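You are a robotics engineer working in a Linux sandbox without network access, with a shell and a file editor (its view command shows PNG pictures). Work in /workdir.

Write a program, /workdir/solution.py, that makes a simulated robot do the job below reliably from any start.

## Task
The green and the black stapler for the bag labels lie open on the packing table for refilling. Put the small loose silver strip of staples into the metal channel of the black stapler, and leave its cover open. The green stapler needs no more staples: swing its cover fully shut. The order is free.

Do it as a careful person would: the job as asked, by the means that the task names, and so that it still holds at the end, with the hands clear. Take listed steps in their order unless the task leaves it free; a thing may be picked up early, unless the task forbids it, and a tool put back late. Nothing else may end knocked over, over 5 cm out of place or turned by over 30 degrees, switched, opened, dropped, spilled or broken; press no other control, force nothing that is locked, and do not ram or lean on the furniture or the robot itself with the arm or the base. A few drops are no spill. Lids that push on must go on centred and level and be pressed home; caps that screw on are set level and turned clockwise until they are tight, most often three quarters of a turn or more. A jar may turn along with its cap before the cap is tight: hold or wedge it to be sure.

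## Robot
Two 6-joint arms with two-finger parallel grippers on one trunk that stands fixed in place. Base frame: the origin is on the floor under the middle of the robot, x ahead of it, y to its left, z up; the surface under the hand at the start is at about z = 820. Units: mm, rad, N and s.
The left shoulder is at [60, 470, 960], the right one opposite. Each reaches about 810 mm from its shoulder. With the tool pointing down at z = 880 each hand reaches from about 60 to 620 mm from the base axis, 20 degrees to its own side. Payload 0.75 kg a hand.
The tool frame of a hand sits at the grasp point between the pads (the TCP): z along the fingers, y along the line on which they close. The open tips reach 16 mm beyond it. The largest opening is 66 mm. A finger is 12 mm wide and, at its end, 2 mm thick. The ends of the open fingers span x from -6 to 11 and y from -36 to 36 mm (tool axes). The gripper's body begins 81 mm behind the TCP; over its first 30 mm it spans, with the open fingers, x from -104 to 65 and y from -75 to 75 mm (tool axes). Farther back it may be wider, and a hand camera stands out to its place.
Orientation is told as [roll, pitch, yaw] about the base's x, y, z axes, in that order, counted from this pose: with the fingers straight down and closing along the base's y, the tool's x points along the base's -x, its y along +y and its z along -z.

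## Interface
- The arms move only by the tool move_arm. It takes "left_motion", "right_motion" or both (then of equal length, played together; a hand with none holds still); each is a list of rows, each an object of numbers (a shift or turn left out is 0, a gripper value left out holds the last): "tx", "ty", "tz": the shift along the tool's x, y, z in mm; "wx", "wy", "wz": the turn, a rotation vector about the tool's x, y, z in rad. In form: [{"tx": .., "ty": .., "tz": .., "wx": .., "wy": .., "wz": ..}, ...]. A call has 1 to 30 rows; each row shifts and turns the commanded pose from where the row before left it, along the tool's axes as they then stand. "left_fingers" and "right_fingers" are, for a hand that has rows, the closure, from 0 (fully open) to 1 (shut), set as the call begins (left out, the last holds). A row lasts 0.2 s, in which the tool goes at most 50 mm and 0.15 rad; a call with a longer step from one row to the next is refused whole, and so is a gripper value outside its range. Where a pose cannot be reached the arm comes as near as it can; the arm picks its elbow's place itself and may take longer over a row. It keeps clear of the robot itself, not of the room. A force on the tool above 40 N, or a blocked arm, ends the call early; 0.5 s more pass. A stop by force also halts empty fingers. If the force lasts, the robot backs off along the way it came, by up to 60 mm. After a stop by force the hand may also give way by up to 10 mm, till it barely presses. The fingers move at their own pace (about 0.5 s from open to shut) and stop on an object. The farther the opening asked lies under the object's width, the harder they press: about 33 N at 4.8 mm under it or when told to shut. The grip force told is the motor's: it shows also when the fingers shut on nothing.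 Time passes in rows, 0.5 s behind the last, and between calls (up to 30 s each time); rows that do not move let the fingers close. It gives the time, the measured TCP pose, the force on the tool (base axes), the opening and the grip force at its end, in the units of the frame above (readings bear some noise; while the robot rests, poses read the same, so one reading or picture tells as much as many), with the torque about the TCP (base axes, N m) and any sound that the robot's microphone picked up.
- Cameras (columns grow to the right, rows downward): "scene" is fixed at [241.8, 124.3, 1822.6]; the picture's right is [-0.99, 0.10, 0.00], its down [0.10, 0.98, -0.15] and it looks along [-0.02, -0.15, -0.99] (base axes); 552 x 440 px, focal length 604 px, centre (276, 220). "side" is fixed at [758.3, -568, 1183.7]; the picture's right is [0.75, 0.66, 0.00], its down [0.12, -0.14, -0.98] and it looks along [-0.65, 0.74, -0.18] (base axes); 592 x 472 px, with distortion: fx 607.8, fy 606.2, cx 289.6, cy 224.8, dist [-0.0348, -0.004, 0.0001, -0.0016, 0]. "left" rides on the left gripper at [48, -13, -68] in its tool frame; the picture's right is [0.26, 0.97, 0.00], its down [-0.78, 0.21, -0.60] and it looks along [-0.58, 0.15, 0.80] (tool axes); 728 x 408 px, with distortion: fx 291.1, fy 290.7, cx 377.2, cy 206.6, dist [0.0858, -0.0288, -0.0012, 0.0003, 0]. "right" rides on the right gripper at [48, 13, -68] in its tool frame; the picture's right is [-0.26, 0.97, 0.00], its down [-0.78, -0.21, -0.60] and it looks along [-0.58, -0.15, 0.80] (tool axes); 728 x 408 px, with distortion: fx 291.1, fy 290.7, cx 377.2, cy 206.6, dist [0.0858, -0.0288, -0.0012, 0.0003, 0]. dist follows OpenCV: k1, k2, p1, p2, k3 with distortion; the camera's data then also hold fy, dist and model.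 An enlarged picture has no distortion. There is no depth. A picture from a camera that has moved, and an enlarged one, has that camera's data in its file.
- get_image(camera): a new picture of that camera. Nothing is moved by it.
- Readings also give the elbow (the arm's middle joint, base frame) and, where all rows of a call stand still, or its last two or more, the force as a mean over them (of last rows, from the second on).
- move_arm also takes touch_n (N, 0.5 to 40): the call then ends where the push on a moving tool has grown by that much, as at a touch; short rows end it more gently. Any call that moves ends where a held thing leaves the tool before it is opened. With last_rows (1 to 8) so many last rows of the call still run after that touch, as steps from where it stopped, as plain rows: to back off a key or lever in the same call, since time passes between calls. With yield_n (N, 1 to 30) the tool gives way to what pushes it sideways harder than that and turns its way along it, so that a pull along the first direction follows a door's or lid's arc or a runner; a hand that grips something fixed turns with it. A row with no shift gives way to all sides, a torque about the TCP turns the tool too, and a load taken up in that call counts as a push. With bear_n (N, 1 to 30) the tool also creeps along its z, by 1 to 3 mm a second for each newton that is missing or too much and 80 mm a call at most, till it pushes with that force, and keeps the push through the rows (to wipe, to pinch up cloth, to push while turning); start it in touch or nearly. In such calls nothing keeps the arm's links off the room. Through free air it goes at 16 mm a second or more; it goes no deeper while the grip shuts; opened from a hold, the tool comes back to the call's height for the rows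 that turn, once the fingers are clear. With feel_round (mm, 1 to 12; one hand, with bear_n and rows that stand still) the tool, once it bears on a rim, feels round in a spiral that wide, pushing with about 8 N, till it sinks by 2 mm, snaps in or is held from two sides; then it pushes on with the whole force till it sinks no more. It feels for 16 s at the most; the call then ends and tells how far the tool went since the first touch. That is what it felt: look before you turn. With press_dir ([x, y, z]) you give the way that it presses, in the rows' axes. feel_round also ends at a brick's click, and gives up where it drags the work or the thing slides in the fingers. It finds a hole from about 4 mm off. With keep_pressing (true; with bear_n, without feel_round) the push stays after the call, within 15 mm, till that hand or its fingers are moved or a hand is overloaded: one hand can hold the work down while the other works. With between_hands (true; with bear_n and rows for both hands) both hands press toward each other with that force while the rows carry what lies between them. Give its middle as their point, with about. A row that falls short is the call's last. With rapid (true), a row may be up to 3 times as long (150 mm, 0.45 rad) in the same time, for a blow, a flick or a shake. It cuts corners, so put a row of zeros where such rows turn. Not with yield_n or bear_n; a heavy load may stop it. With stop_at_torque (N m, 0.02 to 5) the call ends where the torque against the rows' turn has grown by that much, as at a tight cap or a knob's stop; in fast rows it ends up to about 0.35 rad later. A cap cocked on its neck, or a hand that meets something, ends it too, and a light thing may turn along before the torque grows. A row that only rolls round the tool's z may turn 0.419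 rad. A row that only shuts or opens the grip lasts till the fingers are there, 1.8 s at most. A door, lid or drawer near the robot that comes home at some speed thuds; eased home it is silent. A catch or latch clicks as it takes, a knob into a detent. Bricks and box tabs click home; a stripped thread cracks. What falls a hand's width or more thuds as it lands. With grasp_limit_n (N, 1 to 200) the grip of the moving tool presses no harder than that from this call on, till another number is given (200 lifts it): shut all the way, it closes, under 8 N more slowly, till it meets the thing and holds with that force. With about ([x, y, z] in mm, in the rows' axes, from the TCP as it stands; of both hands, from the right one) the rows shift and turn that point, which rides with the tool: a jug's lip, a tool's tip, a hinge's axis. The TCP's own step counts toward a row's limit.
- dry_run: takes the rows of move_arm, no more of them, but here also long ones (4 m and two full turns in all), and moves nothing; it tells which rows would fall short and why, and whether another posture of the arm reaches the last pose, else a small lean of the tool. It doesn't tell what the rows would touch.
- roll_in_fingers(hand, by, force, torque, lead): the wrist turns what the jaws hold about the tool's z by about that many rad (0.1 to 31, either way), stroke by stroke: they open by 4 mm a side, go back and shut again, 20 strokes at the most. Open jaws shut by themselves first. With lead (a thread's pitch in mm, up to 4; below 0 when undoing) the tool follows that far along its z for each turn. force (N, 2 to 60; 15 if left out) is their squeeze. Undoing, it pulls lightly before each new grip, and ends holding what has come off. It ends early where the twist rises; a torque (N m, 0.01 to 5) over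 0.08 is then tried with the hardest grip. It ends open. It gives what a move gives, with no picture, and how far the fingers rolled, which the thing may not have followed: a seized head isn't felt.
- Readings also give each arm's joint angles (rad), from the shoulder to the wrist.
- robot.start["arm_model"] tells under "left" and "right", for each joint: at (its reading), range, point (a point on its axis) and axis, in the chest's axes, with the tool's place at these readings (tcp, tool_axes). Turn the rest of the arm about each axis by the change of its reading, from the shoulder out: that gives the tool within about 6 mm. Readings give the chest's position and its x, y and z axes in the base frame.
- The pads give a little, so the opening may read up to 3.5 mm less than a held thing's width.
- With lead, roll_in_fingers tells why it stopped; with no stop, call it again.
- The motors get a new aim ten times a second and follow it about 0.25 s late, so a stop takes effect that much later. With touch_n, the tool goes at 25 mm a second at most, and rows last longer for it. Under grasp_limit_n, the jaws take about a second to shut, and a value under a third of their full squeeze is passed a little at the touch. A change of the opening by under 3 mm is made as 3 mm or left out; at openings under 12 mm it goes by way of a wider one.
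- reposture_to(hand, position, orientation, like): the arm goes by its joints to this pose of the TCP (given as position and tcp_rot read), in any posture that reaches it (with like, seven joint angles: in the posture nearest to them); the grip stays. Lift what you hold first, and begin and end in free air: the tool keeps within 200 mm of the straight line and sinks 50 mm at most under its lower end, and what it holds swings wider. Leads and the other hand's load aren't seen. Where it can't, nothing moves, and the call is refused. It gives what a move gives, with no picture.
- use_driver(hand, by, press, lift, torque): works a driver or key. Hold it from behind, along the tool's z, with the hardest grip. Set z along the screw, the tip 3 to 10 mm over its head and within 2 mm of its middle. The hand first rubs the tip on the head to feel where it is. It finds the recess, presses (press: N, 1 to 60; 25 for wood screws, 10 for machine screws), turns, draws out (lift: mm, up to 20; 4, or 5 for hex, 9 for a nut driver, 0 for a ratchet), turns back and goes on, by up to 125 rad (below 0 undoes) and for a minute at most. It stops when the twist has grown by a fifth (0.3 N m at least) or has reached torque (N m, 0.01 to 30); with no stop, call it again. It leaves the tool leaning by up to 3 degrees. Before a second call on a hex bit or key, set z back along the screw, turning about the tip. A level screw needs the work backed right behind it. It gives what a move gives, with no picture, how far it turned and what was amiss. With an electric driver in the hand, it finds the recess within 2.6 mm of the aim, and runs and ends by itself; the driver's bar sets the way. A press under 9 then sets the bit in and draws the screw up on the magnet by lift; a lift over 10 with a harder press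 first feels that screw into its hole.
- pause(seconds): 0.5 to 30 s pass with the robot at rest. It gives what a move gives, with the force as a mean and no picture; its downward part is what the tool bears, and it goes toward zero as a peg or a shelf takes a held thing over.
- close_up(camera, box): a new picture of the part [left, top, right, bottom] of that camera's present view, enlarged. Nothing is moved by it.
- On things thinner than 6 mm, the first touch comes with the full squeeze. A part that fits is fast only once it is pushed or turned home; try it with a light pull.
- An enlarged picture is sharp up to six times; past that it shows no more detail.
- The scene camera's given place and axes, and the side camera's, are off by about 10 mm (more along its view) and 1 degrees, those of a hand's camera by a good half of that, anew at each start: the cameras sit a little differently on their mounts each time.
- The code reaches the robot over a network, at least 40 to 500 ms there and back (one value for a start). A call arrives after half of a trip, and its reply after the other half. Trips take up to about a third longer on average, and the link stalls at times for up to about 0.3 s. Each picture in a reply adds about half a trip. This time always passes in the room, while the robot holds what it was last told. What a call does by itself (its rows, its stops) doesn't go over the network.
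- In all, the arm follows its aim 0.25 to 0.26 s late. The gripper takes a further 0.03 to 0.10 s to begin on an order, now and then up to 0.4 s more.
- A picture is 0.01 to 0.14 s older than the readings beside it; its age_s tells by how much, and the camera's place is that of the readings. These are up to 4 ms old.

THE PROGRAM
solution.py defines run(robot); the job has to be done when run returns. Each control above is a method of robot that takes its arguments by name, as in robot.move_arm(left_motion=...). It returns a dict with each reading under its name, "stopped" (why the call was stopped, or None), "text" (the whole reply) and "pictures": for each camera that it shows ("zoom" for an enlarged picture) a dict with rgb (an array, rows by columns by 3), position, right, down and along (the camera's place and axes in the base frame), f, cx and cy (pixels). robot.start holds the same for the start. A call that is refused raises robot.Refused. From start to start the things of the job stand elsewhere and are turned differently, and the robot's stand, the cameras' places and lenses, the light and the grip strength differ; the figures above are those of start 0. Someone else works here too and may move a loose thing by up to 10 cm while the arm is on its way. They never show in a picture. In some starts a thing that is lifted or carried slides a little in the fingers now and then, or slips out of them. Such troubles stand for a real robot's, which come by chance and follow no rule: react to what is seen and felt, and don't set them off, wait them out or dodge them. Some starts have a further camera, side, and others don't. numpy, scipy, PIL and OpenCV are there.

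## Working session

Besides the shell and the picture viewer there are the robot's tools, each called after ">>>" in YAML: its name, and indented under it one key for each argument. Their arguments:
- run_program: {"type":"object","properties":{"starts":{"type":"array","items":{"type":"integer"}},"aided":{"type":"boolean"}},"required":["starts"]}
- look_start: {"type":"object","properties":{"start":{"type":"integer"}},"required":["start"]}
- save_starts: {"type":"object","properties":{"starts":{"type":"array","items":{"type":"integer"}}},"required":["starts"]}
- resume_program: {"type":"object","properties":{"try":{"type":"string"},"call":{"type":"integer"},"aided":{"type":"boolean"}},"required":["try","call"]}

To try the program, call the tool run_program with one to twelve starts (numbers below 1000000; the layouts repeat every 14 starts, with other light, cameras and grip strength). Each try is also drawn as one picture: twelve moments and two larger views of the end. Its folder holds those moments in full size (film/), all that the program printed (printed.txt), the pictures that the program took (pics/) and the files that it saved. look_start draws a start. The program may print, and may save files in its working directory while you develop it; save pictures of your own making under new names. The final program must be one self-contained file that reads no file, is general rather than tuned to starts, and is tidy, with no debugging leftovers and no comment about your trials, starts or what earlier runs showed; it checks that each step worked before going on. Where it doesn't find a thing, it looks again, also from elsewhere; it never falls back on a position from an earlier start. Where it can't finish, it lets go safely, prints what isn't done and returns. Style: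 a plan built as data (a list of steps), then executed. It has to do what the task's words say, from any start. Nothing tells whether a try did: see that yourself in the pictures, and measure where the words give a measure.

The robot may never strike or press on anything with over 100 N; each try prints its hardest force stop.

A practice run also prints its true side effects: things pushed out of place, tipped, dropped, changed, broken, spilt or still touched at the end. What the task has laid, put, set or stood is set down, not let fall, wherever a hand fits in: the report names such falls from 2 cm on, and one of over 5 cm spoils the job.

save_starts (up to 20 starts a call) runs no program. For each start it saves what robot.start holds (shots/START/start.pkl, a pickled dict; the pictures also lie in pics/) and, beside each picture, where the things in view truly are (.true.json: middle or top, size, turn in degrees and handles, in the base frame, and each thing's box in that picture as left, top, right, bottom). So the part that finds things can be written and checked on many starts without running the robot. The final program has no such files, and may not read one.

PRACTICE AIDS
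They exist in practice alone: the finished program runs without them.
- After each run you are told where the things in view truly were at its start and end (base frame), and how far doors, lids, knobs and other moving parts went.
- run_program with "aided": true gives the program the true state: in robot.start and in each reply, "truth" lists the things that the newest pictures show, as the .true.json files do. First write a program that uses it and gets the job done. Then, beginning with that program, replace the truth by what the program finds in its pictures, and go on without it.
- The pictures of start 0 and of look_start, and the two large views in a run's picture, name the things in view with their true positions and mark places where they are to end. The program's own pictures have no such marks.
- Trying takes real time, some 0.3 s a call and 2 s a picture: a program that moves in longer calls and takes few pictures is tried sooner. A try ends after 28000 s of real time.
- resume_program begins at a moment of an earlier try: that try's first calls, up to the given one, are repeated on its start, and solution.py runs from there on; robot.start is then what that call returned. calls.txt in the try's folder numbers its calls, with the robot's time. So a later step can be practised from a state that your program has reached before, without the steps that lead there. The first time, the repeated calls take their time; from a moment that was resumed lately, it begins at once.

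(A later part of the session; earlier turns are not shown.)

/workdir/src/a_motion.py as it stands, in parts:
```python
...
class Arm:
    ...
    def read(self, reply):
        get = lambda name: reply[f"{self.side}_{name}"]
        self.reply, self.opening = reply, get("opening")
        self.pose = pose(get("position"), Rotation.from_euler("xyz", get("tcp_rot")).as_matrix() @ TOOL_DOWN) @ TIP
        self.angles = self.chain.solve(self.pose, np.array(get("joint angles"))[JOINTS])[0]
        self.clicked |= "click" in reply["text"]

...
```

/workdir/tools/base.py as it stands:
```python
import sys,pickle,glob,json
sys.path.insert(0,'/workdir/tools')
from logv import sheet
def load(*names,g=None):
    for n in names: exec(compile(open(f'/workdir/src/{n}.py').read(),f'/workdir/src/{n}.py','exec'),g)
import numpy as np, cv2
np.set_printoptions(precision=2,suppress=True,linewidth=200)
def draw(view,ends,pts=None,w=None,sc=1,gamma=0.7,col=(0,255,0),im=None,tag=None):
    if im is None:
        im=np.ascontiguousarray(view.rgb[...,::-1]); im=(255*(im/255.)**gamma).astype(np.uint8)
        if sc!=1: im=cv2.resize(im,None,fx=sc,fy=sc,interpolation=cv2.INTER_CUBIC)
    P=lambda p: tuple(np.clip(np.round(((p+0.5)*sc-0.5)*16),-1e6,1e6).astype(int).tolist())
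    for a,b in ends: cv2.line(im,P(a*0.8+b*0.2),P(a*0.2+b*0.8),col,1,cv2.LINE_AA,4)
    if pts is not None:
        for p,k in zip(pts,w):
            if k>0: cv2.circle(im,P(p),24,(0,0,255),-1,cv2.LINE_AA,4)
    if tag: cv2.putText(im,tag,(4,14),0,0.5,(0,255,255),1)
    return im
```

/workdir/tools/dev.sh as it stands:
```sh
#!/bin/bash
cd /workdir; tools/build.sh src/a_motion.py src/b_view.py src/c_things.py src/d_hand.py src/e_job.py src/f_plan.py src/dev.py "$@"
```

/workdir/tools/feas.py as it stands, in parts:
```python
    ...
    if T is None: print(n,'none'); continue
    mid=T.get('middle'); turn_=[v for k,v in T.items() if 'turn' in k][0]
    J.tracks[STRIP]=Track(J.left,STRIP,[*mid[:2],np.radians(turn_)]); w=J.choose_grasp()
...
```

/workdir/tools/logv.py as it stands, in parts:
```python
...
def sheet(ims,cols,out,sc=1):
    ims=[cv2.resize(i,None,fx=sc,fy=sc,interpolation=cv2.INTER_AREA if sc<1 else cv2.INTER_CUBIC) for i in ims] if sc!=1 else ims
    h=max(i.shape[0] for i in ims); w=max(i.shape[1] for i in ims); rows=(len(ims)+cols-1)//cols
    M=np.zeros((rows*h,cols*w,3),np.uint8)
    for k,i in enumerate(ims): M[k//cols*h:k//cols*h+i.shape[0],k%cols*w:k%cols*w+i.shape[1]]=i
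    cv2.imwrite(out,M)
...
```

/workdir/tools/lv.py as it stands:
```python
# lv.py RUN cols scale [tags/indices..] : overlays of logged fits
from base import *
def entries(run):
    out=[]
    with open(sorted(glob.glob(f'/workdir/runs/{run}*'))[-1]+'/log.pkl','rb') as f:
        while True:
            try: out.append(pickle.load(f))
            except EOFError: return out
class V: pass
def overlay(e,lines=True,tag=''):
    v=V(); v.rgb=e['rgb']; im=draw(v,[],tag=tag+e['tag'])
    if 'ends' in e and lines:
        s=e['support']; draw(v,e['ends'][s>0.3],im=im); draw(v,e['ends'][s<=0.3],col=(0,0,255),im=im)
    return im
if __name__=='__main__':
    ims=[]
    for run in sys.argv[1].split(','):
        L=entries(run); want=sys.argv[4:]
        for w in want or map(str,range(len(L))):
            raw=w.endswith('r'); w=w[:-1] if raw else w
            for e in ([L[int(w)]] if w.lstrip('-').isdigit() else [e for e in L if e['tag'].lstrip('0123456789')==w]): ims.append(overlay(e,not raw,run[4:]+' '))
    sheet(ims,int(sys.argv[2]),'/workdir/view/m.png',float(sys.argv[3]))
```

```bash
cd /workdir/tools; grep -h -A12 -i "staple strip" ../shots/0/pics/*scene.true.json ../shots/0/*scene*.true.json 2>/dev/null | tr -d ' \n' | head -c 500; echo; python3 - <<'EOF'
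s=open('/workdir/tools/feas.py').read()
s=s.replace("turn_=[v for k,v in T.items() if 'turn' in k][0]","turn_=[v for k,v in T.items() if k in ('yaw','yaw_deg','angle','deg') or 'turn' in k][0]")
s=s.replace("    mid=T.get","    if n==0: print(T)\n    mid=T.get")
open('/workdir/tools/feas.py','w').write(s)
EOF
time python3 feas.py
```

```text
{"time_s":0.0,"things":[{"name":"staplestrip","centre":[419.0,202.0,822.0],"size":[25.0,9.0,5.0],"yaw":165.0,"tilt":0,"foot_top_z":[820.0,825.0],"box":[170,378,186,386]},{"name":"blackstaplerstaplechannel","top":[382.0,28.0,848.0],"size":[85.0,11.0],"yaw":-45.0},{"name":"greenstaplercover","centre":[300.0,-120.0,865.0],"handles":[[278.0,-98.0,894.0]],"moves":"turns","axis":[-0.71,-0.71,0.0],"pivot":[330.0,-150.0,839.0],"now":125.0,"shut_open":[4.0,125.0],"box":[211,158,256,191]},{"name":"blackst

{'name': 'staple strip', 'centre': [419.0, 202.0, 822.0], 'size': [25.0, 9.0, 5.0], 'yaw': 165.0, 'tilt': 0, 'foot_top_z': [820.0, 825.0], 'box': [458, 363, 476, 373]}Traceback (most recent call last):
  File "/workdir/tools/feas.py", line 18, in <module>
    J.tracks[STRIP]=Track(J.left,STRIP,[*mid[:2],np.radians(turn_)]); w=J.choose_grasp()
                                         ~~~^^^^
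TypeError: 'NoneType' object is not subscriptable

real	0m0.403s
user	0m0.550s
sys	0m0.073s
```

```bash
cd /workdir/tools; sed -i "s/T.get('middle')/T.get('centre')/; /if n==0: print(T)/d" feas.py; time python3 feas.py
```

```text
0 [419.0, 202.0, 822.0] 165.0 [180.   0.   0.] elbow 1.64 there 1.37 room 63, at channel 18
1 [232.0, 210.0, 822.0] -56.0 [0. 8. 0.] elbow 2.33 there 0.99 room 61, at channel 17
2 [319.0, 237.0, 822.0] -21.0 [ 0.  0. -3.] elbow 2.09 there 1.37 room 19, at channel 18
3 [446.0, 44.0, 822.0] 143.0 [180.   4.  -3.] elbow 0.95 there 1.00 room 14, at channel 17
4 [343.0, 351.0, 822.0] -25.0 [0. 0. 0.] elbow 2.24 there 1.37 room 129, at channel 18
5 [366.0, 218.0, 822.0] -89.0 [0. 0. 0.] elbow 1.88 there 1.37 room 42, at channel 18
6 [335.0, 316.0, 822.0] -80.0 [0. 0. 0.] elbow 2.21 there 1.37 room 71, at channel 18
7 [438.0, 27.0, 822.0] 31.0 [180.  16.   9.] elbow 0.91 there 1.02 room 38, at channel 13
8 [314.0, 198.0, 822.0] 78.0 [180.  16.   0.] elbow 2.11 there 1.02 room 68, at channel 13
9 [262.0, 242.0, 822.0] 146.0 [180.   0.   0.] elbow 2.25 there 1.10 room 63, at channel 18
10 [415.0, 228.0, 822.0] -100.0 [ 0. 16.  0.] elbow 1.83 there 1.02 room 116, at channel 13
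11 [294.0, 229.0, 822.0] -141.0 [180.   4.   0.] elbow 2.13 there 1.00 room 42, at channel 17
12 [447.0, 35.0, 822.0] -135.0 [0. 4. 6.] elbow 0.94 there 1.00 room 21, at channel 17
13 [266.0, 259.0, 822.0] -109.0 [180.   0.   0.] elbow 2.28 there 1.37 room 27, at channel 18
540 +++ +++ +++ +++ +r+ rrr rrr .rr ... ... ... 
510 +++ +++ +++ +++ +++ +r+ rrr rrr .rr ... ... 
480 +++ +++ +++ +++ +++ +++ +++ rrr r.r ... ... 
450 +++ +++ +++ +++ +++ +++ +++ +r+ ... ... ... 
420 +++ +++ +++ +++ +++ +++ +++ ... ... ... ... 
390 +++ +++ +++ +++ +++ +++ .r. ... ... rr. .rr 
360 +++ +++ +++ +++ ++r .rr ... ..r r+r +++ rrr 
330 +++ +++ +++ +++ r+r ... .rr r+r +++ +++ rrr 
300 +++ +++ +++ +++ rr+ rrr ++r +++ +++ +++ r++ 
270 +++ +++ +++ +++ +r+ +++ +++ +++ +++ +++ +++ 
240 +++ +++ +++ +++ +++ +++ +++ +++ +++ +++ +++ 
real	4m51.394s
user	4m51.547s
sys	0m0.228s
```

```bash
cd /workdir && tools/dev.sh && cat > tools/sum.sh <<'EOF'
#!/bin/bash
# short account of dev logs: sum.sh RUN
for d in /workdir/runs/$1_*; do echo "== $(basename $d)"; grep -h "SETBACK\|STOP\|unsettled\|release\|FAIL\|way_up [uw]\|    !\|calibrate False" $d/dev.txt | grep -v "heard: click" | cut -c1-140; grep -h "  end " $d/dev.txt | tail -2 | tr -d '\n'; echo; grep -h "g ok" $d/dev.txt | awk '{print $3}' | tr '\n' ' '; echo; done
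EOF
chmod +x tools/sum.sh
```

```text
(no output)
```

>>> run_program:
  starts: [35,36,37,38,43,44]

```text
start 35: the program ran to its end; ended at 233 s after 148 calls; force stops 0; side effects: green stapler was pushed out of place; picture: runs/026_start35/film.png
truly, at the start (base frame, mm): staple strip middle [438.0, 27.0, 822.0], turned 31.0 degrees; black stapler staple channel top [432.0, -72.0, 848.0], turned -45.0 degrees; green stapler cover middle [350.0, -220.0, 865.0], turned to 125.0 degrees (shut 4.0, open 125.0); green stapler magazine middle [415.0, -285.0, 843.0], turned to 14.0 degrees (shut 14.0, open 0.0); green stapler middle [412.0, -282.0, 835.0], turned -45.0 degrees; sweet bun middle [603.0, 500.0, 839.0]; sweet bun middle [547.0, 619.0, 839.0]; sweet bun middle [610.0, 442.0, 839.0]; black stapler magazine middle [422.0, -62.0, 845.0], turned to 14.0 degrees (shut 14.0, open 0.0); black stapler middle [419.0, -59.0, 835.0], turned -45.0 degrees; sweet bun middle [547.0, 676.0, 839.0]; sweet bun middle [604.0, 620.0, 839.0]; black stapler cover middle [345.0, 15.0, 872.0], turned to 125.0 degrees (shut 4.0, open 125.0); paper label middle [536.0, 268.0, 820.0], its own corners [[502.0, 265.0, 820.0], [517.0, 239.0, 820.0], [570.0, 270.0, 820.0], [555.0, 296.0, 820.0]], 100% lying open; sweet bun middle [659.0, 505.0, 838.0]; open film bag middle [664.0, 477.0, 835.0]
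truly, at the end (base frame, mm): staple strip middle [430.0, -71.0, 850.0], turned 136.0 degrees; black stapler staple channel top [432.0, -72.0, 848.0], turned -45.0 degrees; green stapler cover middle [479.0, -398.0, 863.0], turned to 4.5 degrees (shut 4.0, open 125.0); green stapler magazine middle [484.0, -402.0, 843.0], turned to 14.0 degrees (shut 14.0, open 0.0); green stapler middle [480.0, -400.0, 835.0], turned -40.0 degrees; sweet bun middle [547.0, 619.0, 839.0]; sweet bun middle [547.0, 676.0, 839.0]; sweet bun middle [603.0, 500.0, 839.0]; sweet bun middle [610.0, 442.0, 839.0]; open film bag middle [577.0, 677.0, 835.0]; label drawer middle [462.0, 560.0, 725.0], slid to 0.0 (shut 0.0, open 300.0); sweet bun middle [604.0, 620.0, 839.0]; sweet bun middle [604.0, 677.0, 839.0]; labelled bun bag middle [638.0, -422.0, 856.0], turned -120.0 degrees
truly, parts that move: green stapler cover turns from 4 (shut) to 125 (open) degrees: 125 at the start, 4.3 to 125 on the way, 4.5 at the end; green stapler magazine turns from 14 (shut) to 0 (open) degrees: 14 at the start, 10.2 to 14 on the way, 14 at the end; black stapler magazine turns from 14 (shut) to 0 (open) degrees: 14 at the start, 14 to 14 on the way, 14 at the end; black stapler cover turns from 4 (shut) to 125 (open) degrees: 125 at the start, 125 to 125 on the way, 125 at the end; label drawer slides from 0 (shut) to 300 (open) mm: 0 at the start, 0 to 0 on the way, 0 at the end; staple drawer slides from 0 (shut) to 300 (open) mm: 0 at the start, 0 to 0 on the way, 0 at the end; orange stapler cover turns from 4 (shut) to 125 (open) degrees: 4.5 at the start, 4.5 to 4.5 on the way, 4.5 at the end
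swing_cover: the green stapler isn't where it was
swing_cover: the green stapler isn't where it was
Done: shut the green stapler
Done: put the strip into the black stapler

start 36: the program ran to its end; ended at 212 s after 110 calls; force stops 0; side effects: none; picture: runs/026_start36/film.png
truly, at the start (base frame, mm): staple strip middle [314.0, 198.0, 822.0], turned 78.0 degrees; black stapler staple channel top [432.0, -72.0, 848.0], turned -45.0 degrees; green stapler cover middle [350.0, -220.0, 865.0], turned to 125.0 degrees (shut 4.0, open 125.0); green stapler magazine middle [415.0, -285.0, 843.0], turned to 14.0 degrees (shut 14.0, open 0.0); green stapler middle [412.0, -282.0, 835.0], turned -45.0 degrees; black stapler magazine middle [422.0, -62.0, 845.0], turned to 14.0 degrees (shut 14.0, open 0.0); black stapler cover middle [345.0, 15.0, 872.0], turned to 125.0 degrees (shut 4.0, open 125.0); black stapler middle [419.0, -59.0, 835.0], turned -45.0 degrees; sweet bun middle [547.0, 619.0, 839.0]; sweet bun middle [603.0, 500.0, 839.0]; sweet bun middle [610.0, 442.0, 839.0]
truly, at the end (base frame, mm): staple strip middle [427.0, -68.0, 849.0], turned 136.0 degrees; black stapler staple channel top [432.0, -72.0, 848.0], turned -45.0 degrees; green stapler cover middle [433.0, -283.0, 863.0], turned to 4.5 degrees (shut 4.0, open 125.0); green stapler magazine middle [437.0, -288.0, 843.0], turned to 14.0 degrees (shut 14.0, open 0.0); green stapler middle [435.0, -285.0, 835.0], turned -48.0 degrees; sweet bun middle [603.0, 500.0, 839.0]; label drawer middle [462.0, 560.0, 725.0], slid to 0.0 (shut 0.0, open 300.0); sweet bun middle [610.0, 442.0, 839.0]; labelled bun bag middle [638.0, -422.0, 856.0], turned -120.0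 degrees
truly, parts that move: green stapler cover turns from 4 (shut) to 125 (open) degrees: 125 at the start, 4.5 to 125 on the way, 4.5 at the end; green stapler magazine turns from 14 (shut) to 0 (open) degrees: 14 at the start, 14 to 14 on the way, 14 at the end; black stapler magazine turns from 14 (shut) to 0 (open) degrees: 14 at the start, 14 to 14 on the way, 14 at the end; black stapler cover turns from 4 (shut) to 125 (open) degrees: 125 at the start, 125 to 125 on the way, 125 at the end; label drawer slides from 0 (shut) to 300 (open) mm: 0 at the start, 0 to 0 on the way, 0 at the end; staple drawer slides from 0 (shut) to 300 (open) mm: 0 at the start, 0 to 0 on the way, 0 at the end
Done: shut the green stapler
Done: put the strip into the black stapler

start 37: the program ran to its end; ended at 205 s after 133 calls; force stops 0; side effects: none; picture: runs/026_start37/film.png
truly, at the start (base frame, mm): staple strip middle [262.0, 242.0, 822.0], turned 146.0 degrees; black stapler staple channel top [382.0, -22.0, 848.0], turned -45.0 degrees; green stapler cover middle [300.0, -170.0, 865.0], turned to 125.0 degrees (shut 4.0, open 125.0); green stapler magazine middle [365.0, -235.0, 843.0], turned to 14.0 degrees (shut 14.0, open 0.0); green stapler middle [362.0, -232.0, 835.0], turned -45.0 degrees; sweet bun middle [560.0, 492.0, 839.0]; sweet bun middle [553.0, 550.0, 839.0]; black stapler magazine middle [372.0, -12.0, 845.0], turned to 14.0 degrees (shut 14.0, open 0.0); paper label middle [486.0, 318.0, 820.0], its own corners [[452.0, 315.0, 820.0], [467.0, 289.0, 820.0], [520.0, 320.0, 820.0], [505.0, 346.0, 820.0]], 100% lying open; paper label middle [490.0, 300.0, 820.0], its own corners [[457.0, 291.0, 820.0],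 [476.0, 268.0, 820.0], [523.0, 308.0, 820.0], [504.0, 331.0, 821.0]], 100% lying open; black stapler middle [369.0, -9.0, 835.0], turned -45.0 degrees; black stapler cover middle [295.0, 65.0, 872.0], turned to 125.0 degrees (shut 4.0, open 125.0); sweet bun middle [616.0, 497.0, 839.0]; sweet bun middle [497.0, 669.0, 839.0]; open film bag middle [614.0, 527.0, 835.0]; sweet bun middle [609.0, 555.0, 838.0]
truly, at the end (base frame, mm): staple strip middle [378.0, -17.0, 849.0], turned 136.0 degrees; black stapler staple channel top [382.0, -22.0, 848.0], turned -45.0 degrees; green stapler cover middle [354.0, -223.0, 863.0], turned to 4.5 degrees (shut 4.0, open 125.0); sweet bun middle [497.0, 669.0, 839.0]; sweet bun middle [553.0, 550.0, 839.0]; sweet bun middle [560.0, 492.0, 839.0]; green stapler magazine middle [358.0, -227.0, 843.0], turned to 14.0 degrees (shut 14.0, open 0.0); paper label middle [486.0, 318.0, 820.0], its own corners [[452.0, 315.0, 820.0], [467.0, 289.0, 820.0], [520.0, 320.0, 820.0], [505.0, 346.0, 820.0]], 100% lying open; paper label middle [490.0, 300.0, 820.0], its own corners [[457.0, 291.0, 820.0], [476.0, 268.0, 820.0], [523.0, 308.0, 820.0], [504.0, 331.0, 821.0]], 100% lying open; labelled bun bag middle [588.0, -372.0, 856.0], turned -120.0 degrees; open film bag middle [527.0, 727.0, 835.0]; label drawer middle [412.0, 610.0, 725.0], slid to 0.0 (shut 0.0, open 300.0); green stapler middle [355.0, -224.0, 835.0], turned -44.0 degrees; sweet bun middle [609.0, 555.0, 838.0]; open film bag middle [614.0, 527.0, 835.0]; foil wrapper middle [418.0, -564.0, 708.0], its own corners [[369.0, -537.0, 700.0], [379.0, -603.0, 700.0], [467.0, -585.0, 701.0], [459.0, -527.0, 700.0]], 90% lying open
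truly, parts that move: green stapler cover turns from 4 (shut) to 125 (open) degrees: 125 at the start, 4.5 to 125 on the way, 4.5 at the end; green stapler magazine turns from 14 (shut) to 0 (open) degrees: 14 at the start, 14 to 14 on the way, 14 at the end; black stapler magazine turns from 14 (shut) to 0 (open) degrees: 14 at the start, 14 to 14 on the way, 14 at the end; black stapler cover turns from 4 (shut) to 125 (open) degrees: 125 at the start, 125 to 125 on the way, 125 at the end; label drawer slides from 0 (shut) to 300 (open) mm: 0 at the start, 0 to 0 on the way, 0 at the end; staple drawer slides from 0 (shut) to 300 (open) mm: 0 at the start, 0 to 0 on the way, 0 at the end
survey: the green stapler isn't where it was
pick_strip: the strip of staples isn't where it was
Done: shut the green stapler
Done: put the strip into the black stapler

start 38: the program ran to its end; ended at 199 s after 122 calls; force stops 0; side effects: none; picture: runs/026_start38/film.png
truly, at the start (base frame, mm): staple strip middle [415.0, 228.0, 822.0], turned -100.0 degrees; black stapler staple channel top [432.0, -72.0, 848.0], turned -45.0 degrees; green stapler cover middle [350.0, -220.0, 865.0], turned to 125.0 degrees (shut 4.0, open 125.0); green stapler magazine middle [415.0, -285.0, 843.0], turned to 14.0 degrees (shut 14.0, open 0.0); green stapler middle [412.0, -282.0, 835.0], turned -45.0 degrees; sweet bun middle [603.0, 500.0, 839.0]; sweet bun middle [547.0, 619.0, 839.0]; sweet bun middle [610.0, 442.0, 839.0]; black stapler magazine middle [422.0, -62.0, 845.0], turned to 14.0 degrees (shut 14.0, open 0.0); black stapler middle [419.0, -59.0, 835.0], turned -45.0 degrees; black stapler cover middle [345.0, 15.0, 872.0], turned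 to 125.0 degrees (shut 4.0, open 125.0); sweet bun middle [547.0, 676.0, 839.0]; sweet bun middle [604.0, 620.0, 839.0]; sweet bun middle [659.0, 505.0, 838.0]; paper label middle [536.0, 268.0, 820.0], its own corners [[502.0, 265.0, 820.0], [517.0, 239.0, 820.0], [570.0, 270.0, 820.0], [555.0, 296.0, 820.0]], 100% lying open; open film bag middle [664.0, 477.0, 835.0]
truly, at the end (base frame, mm): staple strip middle [428.0, -67.0, 849.0], turned -45.0 degrees; black stapler staple channel top [432.0, -72.0, 848.0], turned -45.0 degrees; green stapler cover middle [424.0, -271.0, 863.0], turned to 4.5 degrees (shut 4.0, open 125.0); green stapler magazine middle [428.0, -276.0, 843.0], turned to 14.0 degrees (shut 14.0, open 0.0); green stapler middle [425.0, -272.0, 835.0], turned -49.0 degrees; sweet bun middle [603.0, 500.0, 839.0]; sweet bun middle [610.0, 442.0, 839.0]; labelled bun bag middle [638.0, -422.0, 856.0], turned -120.0 degrees
truly, parts that move: green stapler cover turns from 4 (shut) to 125 (open) degrees: 125 at the start, 4.5 to 125 on the way, 4.5 at the end; green stapler magazine turns from 14 (shut) to 0 (open) degrees: 14 at the start, 14 to 14 on the way, 14 at the end; black stapler magazine turns from 14 (shut) to 0 (open) degrees: 14 at the start, 13.8 to 14 on the way, 14 at the end; black stapler cover turns from 4 (shut) to 125 (open) degrees: 125 at the start, 125 to 125 on the way, 125 at the end
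survey: the green stapler isn't where it was
Done: shut the green stapler
Done: put the strip into the black stapler

start 43: the program ran to its end; ended at 177 s after 110 calls; force stops 0; side effects: none; picture: runs/026_start43/film.png
truly, at the start (base frame, mm): staple strip middle [232.0, 210.0, 822.0], turned -56.0 degrees; black stapler staple channel top [382.0, -72.0, 848.0], turned -45.0 degrees; green stapler cover middle [300.0, -220.0, 865.0], turned to 125.0 degrees (shut 4.0, open 125.0); green stapler magazine middle [365.0, -285.0, 843.0], turned to 14.0 degrees (shut 14.0, open 0.0); green stapler middle [362.0, -282.0, 835.0], turned -45.0 degrees; sweet bun middle [553.0, 500.0, 839.0]; sweet bun middle [560.0, 442.0, 839.0]; sweet bun middle [497.0, 619.0, 839.0]; sweet bun middle [609.0, 505.0, 838.0]; open film bag middle [614.0, 477.0, 835.0]; sweet bun middle [554.0, 620.0, 839.0]; sweet bun middle [616.0, 447.0, 839.0]; sweet bun middle [497.0, 676.0, 839.0]; paper label middle [486.0, 268.0, 820.0], its own corners [[452.0, 265.0, 820.0], [467.0, 239.0, 820.0], [520.0, 270.0, 820.0], [505.0, 296.0, 820.0]], 100% lying open; open film bag middle [527.0, 677.0, 835.0]; paper label middle [490.0, 250.0, 820.0], its own corners [[457.0, 241.0, 820.0], [476.0, 218.0, 820.0], [523.0, 258.0, 820.0], [504.0, 281.0, 821.0]], 100% lying open
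truly, at the end (base frame, mm): staple strip middle [376.0, -67.0, 849.0], turned -47.0 degrees; black stapler staple channel top [382.0, -72.0, 848.0], turned -45.0 degrees; green stapler cover middle [364.0, -278.0, 863.0], turned to 4.5 degrees (shut 4.0, open 125.0); sweet bun middle [497.0, 619.0, 839.0]; green stapler magazine middle [368.0, -282.0, 843.0], turned to 14.0 degrees (shut 14.0, open 0.0); sweet bun middle [497.0, 676.0, 839.0]; sweet bun middle [553.0, 500.0, 839.0]; green stapler middle [365.0, -279.0, 835.0], turned -47.0 degrees; sweet bun middle [560.0, 442.0, 839.0]; sweet bun middle [554.0, 620.0, 839.0]; open film bag middle [527.0, 677.0, 835.0]; labelled bun bag middle [588.0, -422.0, 856.0], turned -120.0 degrees; label drawer middle [412.0, 560.0, 725.0], slid to 0.0 (shut 0.0, open 300.0); sweet bun middle [554.0, 677.0, 839.0]; sweet bun middle [609.0, 505.0, 838.0]; open film bag middle [614.0, 477.0, 835.0]
truly, parts that move: green stapler cover turns from 4 (shut) to 125 (open) degrees: 125 at the start, 4.5 to 125 on the way, 4.5 at the end; green stapler magazine turns from 14 (shut) to 0 (open) degrees: 14 at the start, 14 to 14 on the way, 14 at the end; black stapler magazine turns from 14 (shut) to 0 (open) degrees: 14 at the start, 13.7 to 14 on the way, 14 at the end; label drawer slides from 0 (shut) to 300 (open) mm: 0 at the start, 0 to 0 on the way, 0 at the end; black stapler cover turns from 4 (shut) to 125 (open) degrees: 125 at the start, 125 to 125 on the way, 125 at the end; staple drawer slides from 0 (shut) to 300 (open) mm: 0 at the start, 0 to 0 on the way, 0 at the end
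Done: shut the green stapler
Done: put the strip into the black stapler

start 44: the program ran to its end; ended at 234 s after 151 calls; force stops 0; side effects: none; picture: runs/026_start44/film.png
truly, at the start (base frame, mm): staple strip middle [319.0, 237.0, 822.0], turned -21.0 degrees; black stapler staple channel top [382.0, 28.0, 848.0], turned -45.0 degrees; green stapler cover middle [300.0, -120.0, 865.0], turned to 125.0 degrees (shut 4.0, open 125.0); black stapler cover middle [295.0, 115.0, 872.0], turned to 125.0 degrees (shut 4.0, open 125.0); green stapler magazine middle [365.0, -185.0, 843.0], turned to 14.0 degrees (shut 14.0, open 0.0); black stapler magazine middle [372.0, 38.0, 845.0], turned to 14.0 degrees (shut 14.0, open 0.0); green stapler middle [362.0, -182.0, 835.0], turned -45.0 degrees; black stapler middle [369.0, 41.0, 835.0], turned -45.0 degrees; paper label middle [482.0, 48.0, 820.0], its own corners [[470.0, 16.0, 820.0], [500.0, 19.0, 820.0], [494.0, 80.0, 820.0], [464.0, 77.0, 820.0]], 100% lying open; sweet bun middle [514.0, 131.0, 839.0]; sweet bun middle [513.0, 188.0, 838.0]; sweet bun middle [571.0, 129.0, 839.0]; open film bag middle [571.0, 158.0, 835.0]; sweet bun middle [571.0, 187.0, 839.0]; paper label middle [493.0, 305.0, 821.0], its own corners [[492.0, 339.0, 821.0], [465.0, 325.0, 821.0], [494.0, 271.0, 820.0], [521.0, 285.0, 820.0]], 100% lying open; labelled bun bag middle [588.0, -322.0, 856.0], turned -120.0 degrees
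truly, at the end (base frame, mm): staple strip middle [373.0, 37.0, 847.0], turned -41.0 degrees; black stapler staple channel top [382.0, 28.0, 848.0], turned -45.0 degrees; green stapler cover middle [357.0, -174.0, 863.0], turned to 4.5 degrees (shut 4.0, open 125.0); sweet bun middle [560.0, 542.0, 839.0]; paper label middle [486.0, 368.0, 820.0], its own corners [[452.0, 365.0, 820.0], [467.0, 340.0, 820.0], [520.0, 371.0, 820.0], [505.0, 396.0, 820.0]], 100% lying open; sweet bun middle [553.0, 600.0, 839.0]; paper label middle [490.0, 350.0, 820.0], its own corners [[457.0, 342.0, 820.0], [476.0, 319.0, 820.0], [523.0, 358.0, 820.0], [504.0, 381.0, 821.0]], 100% lying open; paper label middle [482.0, 322.0, 820.0], its own corners [[475.0, 356.0, 821.0], [451.0, 337.0, 820.0], [489.0, 288.0, 820.0], [513.0, 307.0, 820.0]], 100% lying open; paper label middle [498.0, 326.0, 821.0], its own corners [[502.0, 292.0, 821.0], [527.0, 308.0, 821.0], [494.0, 360.0, 821.0], [469.0, 344.0, 821.0]], 100% lying open; paper label middle [518.0, 332.0, 820.0], its own corners [[518.0, 298.0, 820.0], [545.0, 311.0, 820.0], [518.0, 366.0, 821.0], [491.0, 353.0, 821.0]], 100% lying open; paper label middle [493.0, 305.0, 821.0], its own corners [[492.0, 339.0, 821.0], [465.0, 325.0, 821.0], [494.0, 271.0, 820.0], [521.0, 285.0, 820.0]], 100% lying open; foil wrapper middle [418.0, -514.0, 708.0], its own corners [[369.0, -487.0, 700.0], [379.0, -553.0, 700.0], [467.0, -535.0, 701.0], [459.0, -477.0, 700.0]], 90% lying open; open film bag middle [614.0, 577.0, 835.0]; sweet bun middle [616.0, 547.0, 839.0]; sweet bun middle [609.0, 605.0, 838.0]; paper label middle [508.0, 296.0, 821.0], its own corners [[475.0, 285.0, 821.0], [496.0, 264.0, 820.0], [541.0, 307.0, 820.0], [520.0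, 328.0, 821.0]], 100% lying open
truly, parts that move: green stapler cover turns from 4 (shut) to 125 (open) degrees: 125 at the start, 4.5 to 125 on the way, 4.5 at the end; black stapler cover turns from 4 (shut) to 125 (open) degrees: 125 at the start, 125 to 125 on the way, 125 at the end; green stapler magazine turns from 14 (shut) to 0 (open) degrees: 14 at the start, 14 to 14 on the way, 14 at the end; black stapler magazine turns from 14 (shut) to 0 (open) degrees: 14 at the start, 14 to 14 on the way, 14 at the end
pick_strip: the strip of staples isn't where it was
right_strip: the strip of staples isn't where it was
Done: shut the green stapler
Done: put the strip into the black stapler
```

```bash
cd /workdir
sed -n '1,/^  spot b 1.00 .*$/p' runs/026_start35/dev.txt >/dev/null; for s in 35 36; do echo == $s; awk '/^> survey/{n++} /[0-9]b ok/{exit} {print}' runs/026_start$s/dev.txt | grep -v "spot [sb]\|overview" | cut -c1-150; done; tools/sum.sh 026 | grep -v "^$"
```

```text
== 35
> survey 0.0 0.0
  spot g 1.00 [ 399. -252.] 
  calibrate True [-8.8 -9.1  3.6]
  spot g 1.00 [ 376. -226.] 
  0g ok 0.85 z1.0 tip=[ 27.9 -20.1 192. ] d=[-11.8   6.   -4.8] e=-4.8 [-3.8 -1.  -0.4] p=[ 379. -238.] [-47.9 138.9  14. ]
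  1g ok 0.91 z2.7 tip=[-25.9  -3.1 203.5] d=[-2.6 10.2 -1.7] e=-4.1 [-4.2 -0.9  2.9] p=[ 374. -240.] [-44.4 136.5  13.9]
  2g ok 0.85 z2.1 tip=[ 58.3   2.1 203.9] d=[-5.2 -1.  -0.7] e=-4.8 [-4.4 -0.4  3. ] p=[ 374. -240.] [-44.  136.7  13.9]
> pinch_cover 2.9 17.4
  3g ok 0.75 z2.5 tip=[-92.4   7.7 144. ] d=[ 5.   9.  12.9] e=8.1 [-1.9 -2.3  3.5] p=[ 374. -240.] [-43.9 136.6  13.9]
> swing_cover 2.9 33.0
  4g FAIL 0.49 z3.2 tip=[ 21.1  -8.8 210.8] d=[0. 0. 0.] e=8.1 [-1.9 -2.3  3.5] p=[ 374. -240.] [-43.9  74.6  13.9]
SETBACK swing_cover the green stapler isn't where it was
> let_go 2.9 46.5
> survey 2.9 47.6
  spot g 1.00 [ 416. -284.] 
  5g ok 0.93 z1.0 tip=[-40.5   3.1 212.1] d=[-0.7  7.2 -3.7] e=4.4 [-3.6 -0.7  3.5] p=[ 412. -289.] [-42.3 125.4  14. ]
  6g ok 0.78 z3.0 tip=[-20.6  -5.7 204.3] d=[  3.6   8.6 -11.5] e=-5.2 [-4.4 -0.   3.7] p=[ 406. -290.] [-41.6 120.8  14. ]
  7g ok 0.93 z2.2 tip=[ 68.1   7.  201.7] d=[-2.   1.2 -0.8] e=-6.0 [-3.7  1.3  3. ] p=[ 404. -290.] [-42.1 120.   14.1]
> pinch_cover 2.9 58.0
  8g ok 0.80 z2.5 tip=[-77.    9.4 157.4] d=[ 3.8  8.5 10.8] e=4.7 [-3.5 -1.4  4.1] p=[ 405. -290.] [-42.  120.3  13.9]
> swing_cover 2.9 70.7
  9g FAIL 0.31 z3.2 tip=[ 21.8  -8.9 208.6] d=[0. 0. 0.] e=4.7 [-3.5 -1.4  4.1] p=[ 405. -290.] [-42.   58.3  13.9]
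SETBACK swing_cover the green stapler isn't where it was
> let_go 2.9 84.6
> survey 2.9 85.7
  spot g 1.00 [ 471. -352.] 
  10g ok 0.90 z1.0 tip=[-67.6   1.3 211.8] d=[ 1.7  5.5 -2.4] e=2.3 [-4.6 -0.3  4.2] p=[ 466. -355.] [-40.5 128.4  14. ]
  11g ok 0.75 z2.9 tip=[-18.3  -7.  204.1] d=[ 4.7  6.4 -6.7] e=-3.2 [-4.4  0.5  4.1] p=[ 461. -355.] [-39.7 124.8  13.9]
  12g ok 0.90 z2.2 tip=[ 69.2   6.1 203.4] d=[-2.7  3.3 -1.1] e=-4.2 [-4.   1.6  2.5] p=[ 461. -356.] [-41.1 125.2  13.9]
> pinch_cover 2.9 95.1
  13g ok 0.74 z2.5 tip=[-82.3   8.3 149.6] d=[3.  8.5 5.1] e=0.8 [-4.9 -2.1  3.7] p=[ 462. -356.] [-41.  125.6  13.7]
> swing_cover 2.9 109.1
  14g ok 0.74 z3.1 tip=[ 16.9 -11.5 197.7] d=[-5.9 -4.  -7.5] e=-6.6 [-4.1  1.3  2.9] p=[ 463. -356.] [-40.   72.1  13.7]
> pinch_cover 2.9 123.0
  15g ok 0.95 z2.6 tip=[  3.2   6.3 164. ] d=[5.2 7.6 5.6] e=-1.1 [-3.4  1.2  3. ] p=[ 463. -356.] [-39.9  72.1  13.7]
> swing_cover 2.9 134.9
    ! t=139.4 p=[ 508.3 -417.   868.4] F=17 op=23.1 elbow=1.24 lag=[-2 -9  1  5 -5 -7]  heard: click
  16g ok 0.95 z3.6 tip=[ 32.7  -1.7 198.2] d=[11.8  6.1 -9.5] e=-10.5 [-4.8  2.2  2.3] p=[ 461. -356.] [-39.7  21.   13.7]
> survey 2.9 151.0
  calibrate True [-12.2   4.2   7.5]
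== 36
> survey 0.0 0.0
  spot g 1.00 [ 355. -231.] 
  calibrate True [-6.8  5.2  4. ]
  spot g 1.00 [ 379. -258.] 
  0g ok 0.74 z1.0 tip=[-29.9 -16.7 195.3] d=[ 1.2  3.  -1.8] e=-1.8 [ 0.4  0.5 -0.2] p=[ 376. -259.] [-41.6 131.5  14. ]
  1g ok 0.96 z2.9 tip=[-53.1 -31.  203.9] d=[ 1.  -9.2  2. ] e=1.0 [4.2 0.9 0.5] p=[ 382. -249.] [-41.1 137.   14. ]
  2g ok 0.84 z2.5 tip=[ 36.  -12.9 197.3] d=[-0.4  6.5 -3. ] e=-2.0 [ 3.9 -0.5 -2.8] p=[ 381. -252.] [-44.2 137.1  14. ]
> pinch_cover 2.9 21.6
  3g ok 0.78 z2.7 tip=[-102.    -6.9  123.8] d=[-4.5 -6.7 -7. ] e=-9.0 [ 5.1  1.5 -1.9] p=[ 382. -252.] [-44.3 137.3  13.8]
> swing_cover 2.9 38.1
  4g ok 0.89 z3.0 tip=[-16.1 -17.2 206.1] d=[-8.  -2.9  5.1] e=-3.8 [ 4.3 -0.5 -1.4] p=[ 383. -253.] [-44.6  81.3  13.7]
> pinch_cover 2.9 53.3
  5g ok 0.96 z2.4 tip=[-23.1  -2.5 153. ] d=[-0.3 -2.5 -4.9] e=-8.8 [ 6.1  1.3 -0.6] p=[ 383. -253.] [-44.6  81.2  13.7]
> swing_cover 2.9 67.8
    ! t=73.5 p=[ 451.1 -307.7  877.7] F=16 op=23.1 elbow=1.45 lag=[-2 -4 -7  6 -2 -2]  heard: click
  6g ok 0.96 z3.5 tip=[-13.  -25.2 201.2] d=[ -3.8 -11.1   0.2] e=-8.6 [ 5.1 -1.7  0. ] p=[ 384. -252.] [-45.1  18.6  13.7]
> survey 2.9 87.0
  calibrate True [-12.1   3.    2.3]
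== 026_start35
  4g FAIL 0.49 z3.2 tip=[ 21.1  -8.8 210.8] d=[0. 0. 0.] e=8.1 [-1.9 -2.3  3.5] p=[ 374. -240.] [-43.9  74.6  13.9]
SETBACK swing_cover the green stapler isn't where it was
  9g FAIL 0.31 z3.2 tip=[ 21.8  -8.9 208.6] d=[0. 0. 0.] e=4.7 [-3.5 -1.4  4.1] p=[ 405. -290.] [-42.   58.3  13.9]
SETBACK swing_cover the green stapler isn't where it was
    ! t=162.1 p=[ 402.4   -7.6 1038.8] F=30 op=12.0 elbow=0.91 lag=[ -3  -4 -18   3   0  -8]  
    ! t=186.7 p=[445.6  36.1 879.4] F=32 op=13.8 elbow=0.87 lag=[  2  -4 -19   1   5   3]  
  release [0.77, -0.27, -1.28] [ 0.2  0.2 -0.5] [1.55, 0.23, -1.33]
  end 1.22 at 57.8  end 1.08 at 57.6
0.85 0.91 0.85 0.75 0.93 0.78 0.93 0.80 0.90 0.75 0.90 0.74 0.74 0.95 0.95 
== 026_start36
  way_up w [np.float64(0.0), np.float64(0.02)]
  14w FAIL 0.02 z3.5 tip=[14.8 -0.6 57.6] d=[0. 0. 0.] e=-2.0 [-2.2 -0.1  0.8] p=[311. 196.] [76.5]
  16w FAIL 0.42 z1.0 tip=[ 74.9 -32.5 189.6] d=[0. 0. 0.] e=0.7 [-2.2 -0.4  0.8] p=[242. 120.] [71.5]
  release [2.64, 0.08, -1.19] [-0.5  1.  -0. ] [4.32, 0.0, -1.42]
  end 1.03 at 53.2  end 1.01 at 54.0
0.74 0.96 0.84 0.78 0.89 0.96 0.96 
== 026_start37
  1g FAIL 0.35 z3.4 tip=[110.8   1.3 194. ] d=[0. 0. 0.] e=-2.8 [-2.   4.1 -0.1] p=[ 328. -205.] [128.8  22.7  14. ]
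SETBACK survey the green stapler isn't where it was
  17s FAIL 0.00 z3.3 tip=[-0.8  0.4 56.2] d=[0. 0. 0.] e=0.4 [-1.9  2.6  3.1] p=[267. 242.] [-216.2]
SETBACK pick_strip the strip of staples isn't where it was
  release [2.66, -0.05, -0.56] [-0.4  0.9 -0.4] [4.04, -0.22, -0.18]
  end 0.85 at 53.6  end 0.41 at 53.6
0.95 0.87 0.91 0.73 0.77 0.90 0.95 0.94 
== 026_start38
  1g FAIL 0.47 z3.5 tip=[101.6   0.6 209.7] d=[0. 0. 0.] e=-0.9 [-4.2  4.   1.2] p=[ 373. -270.] [125.4  23.3  14. ]
SETBACK survey the green stapler isn't where it was
  unsettled [ 2.9 -1.3  0.1] [5, 0.3, 0.6]
  release [1.76, -0.24, -1.01] [ 0.3  0.6 -0.5] [2.28, 0.29, -1.17]
  end 0.84 at 53.2  end 0.77 at 53.0
0.96 0.88 0.96 0.92 0.67 0.87 0.94 0.97 
== 026_start43
  14s FAIL 0.00 z3.5 tip=[-6.4  0.5 56.9] d=[0. 0. 0.] e=-5.7 [0.8 1.3 0.9] p=[225. 205.] [-55.6]
  unsettled [2.6 0.3 1.7] [4, 0.5, 1.0]
  release [2.43, -0.13, -0.54] [0.5 0.2 0.8] [4.53, 0.08, 1.57]
  end 1.14 at 53.6  end 1.21 at 53.4
0.85 0.88 0.82 0.79 0.78 0.90 0.98 
== 026_start44
  16s FAIL 0.00 z3.3 tip=[ 0.6 -1.7 24. ] d=[0. 0. 0.] e=-2.1 [ 3.6 -0.   0.8] p=[313. 227.] [-18.6]
SETBACK pick_strip the strip of staples isn't where it was
  way_up w [np.float64(0.51), np.float64(0.8)]
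  unsettled [-4.1 -0.8 -5.7] [2, 1, 1.5]
  24w FAIL 0.55 z3.4 tip=[-4.2  0.3 17.5] d=[0. 0. 0.] e=12.4 [ 4.7 -1.   0.3] p=[378. 268.] [-198.8]
  release [-0.06, -0.26, -0.6] [-0.1  0.1 -0.3] [0.38, 0.17, -0.7]
  end 0.66 at 46.4  end 0.47 at 47.0
0.87 0.86 0.78 0.87 0.75 0.96 0.95 
```

```bash
cd /workdir && sed -n '/16s FAIL/,/^> carry_strip/p' runs/026_start44/dev.txt | grep -v "^  [0-9]*b \|  end " | cut -c1-150; cd tools; python3 - <<'EOF'
from lv import *
A=entries('026_start35'); B=entries('026_start44')
ims=[overlay(A[i],True,'35 ') for i in (3,4,8)]+[overlay(B[i],k,'44 ') for i,k in ((20,1),(21,0),(21,1),(22,1),(23,1),(24,1))]
sheet(ims,3,'/workdir/view/m.png',0.6)
EOF
```

```text
  16s FAIL 0.00 z3.3 tip=[ 0.6 -1.7 24. ] d=[0. 0. 0.] e=-2.1 [ 3.6 -0.   0.8] p=[313. 227.] [-18.6]
SETBACK pick_strip the strip of staples isn't where it was
> let_go 120.9 80.0
> survey 123.7 80.0
> inspect_channel 123.7 80.0
> find_strip 132.2 80.0
  spot s 1.00 [367. 264.] 
  20s ok 1.00 z1.0 tip=[ 78.4  64.5 180.1] d=[-0.1 -2.9 -2.4] e=-5.3 [2.8 0.1 0.5] p=[366. 261.] [-200.3]
  way_up w [np.float64(0.51), np.float64(0.8)]
  21w ok 0.80 z3.5 tip=[ 2.4 11.7 54.9] d=[ 4.8 10.4 -3.1] e=-7.2 [ 3.8 -0.5  0.8] p=[370. 266.] [-198.6]
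  way [180.   0.   0.]
  22w ok 0.88 z3.1 tip=[12.5  6.2 81.2] d=[12.1  5.9 22.1] e=15.0 [ 4.8 -0.9  0.7] p=[378. 268.] [-198.7]
  23w ok 0.85 z3.1 tip=[-1.5 -2.1 21.3] d=[-0.1 -0.5 -2.6] e=12.4 [ 4.7 -1.   0.3] p=[378. 268.] [-198.8]
  unsettled [-4.1 -0.8 -5.7] [2, 1, 1.5]
  24w FAIL 0.55 z3.4 tip=[-4.2  0.3 17.5] d=[0. 0. 0.] e=12.4 [ 4.7 -1.   0.3] p=[378. 268.] [-198.8]
> let_go 162.3 80.0
> survey 165.4 80.0
> inspect_channel 165.4 80.0
> find_strip 174.2 80.0
  spot s 1.00 [374. 262.] 
  28s ok 1.00 z1.0 tip=[ 33.3  17.5 179.8] d=[-0.6 -2.1 -4.2] e=-7.3 [3.2 0.2 0.5] p=[372. 261.] [160.2]
  way_up s [np.float64(1.0), np.float64(0.84)]
  29s ok 1.00 z3.5 tip=[ 0.9  7.6 60.4] d=[3.5 6.8 3.7] e=-1.5 [4.2 0.3 0.6] p=[375. 264.] [161.3]
> pick_strip 185.6 80.0
  way [180.   0.   0.]
  30s ok 1.00 z3.1 tip=[-0.3  1.  55.4] d=[ 0.5  0.5 -0.4] e=-1.9 [4.2 0.2 0.2] p=[376. 264.] [160.9]
  31s ok 1.00 z3.2 tip=[-0.9  1.2 22.9] d=[0.1 0.4 0.4] e=-1.5 [ 4.2  0.5 -0.1] p=[375. 264.] [160.9]
  32s ok 1.00 z3.4 tip=[0.5 0.6 8.7] d=[0.3 0.5 0.2] e=-1.3 [ 4.2  0.7 -0.3] p=[375. 264.] [160.8]
  33s ok 1.00 z3.7 tip=[0.5 0.6 2.5] d=[0.  0.  0.4] e=-1.0 [ 3.9  0.9 -0.4] p=[375. 264.] [160.8]
   34held [-0.4  2.1 -0.3] 8.4
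> carry_strip 199.9 80.0
```

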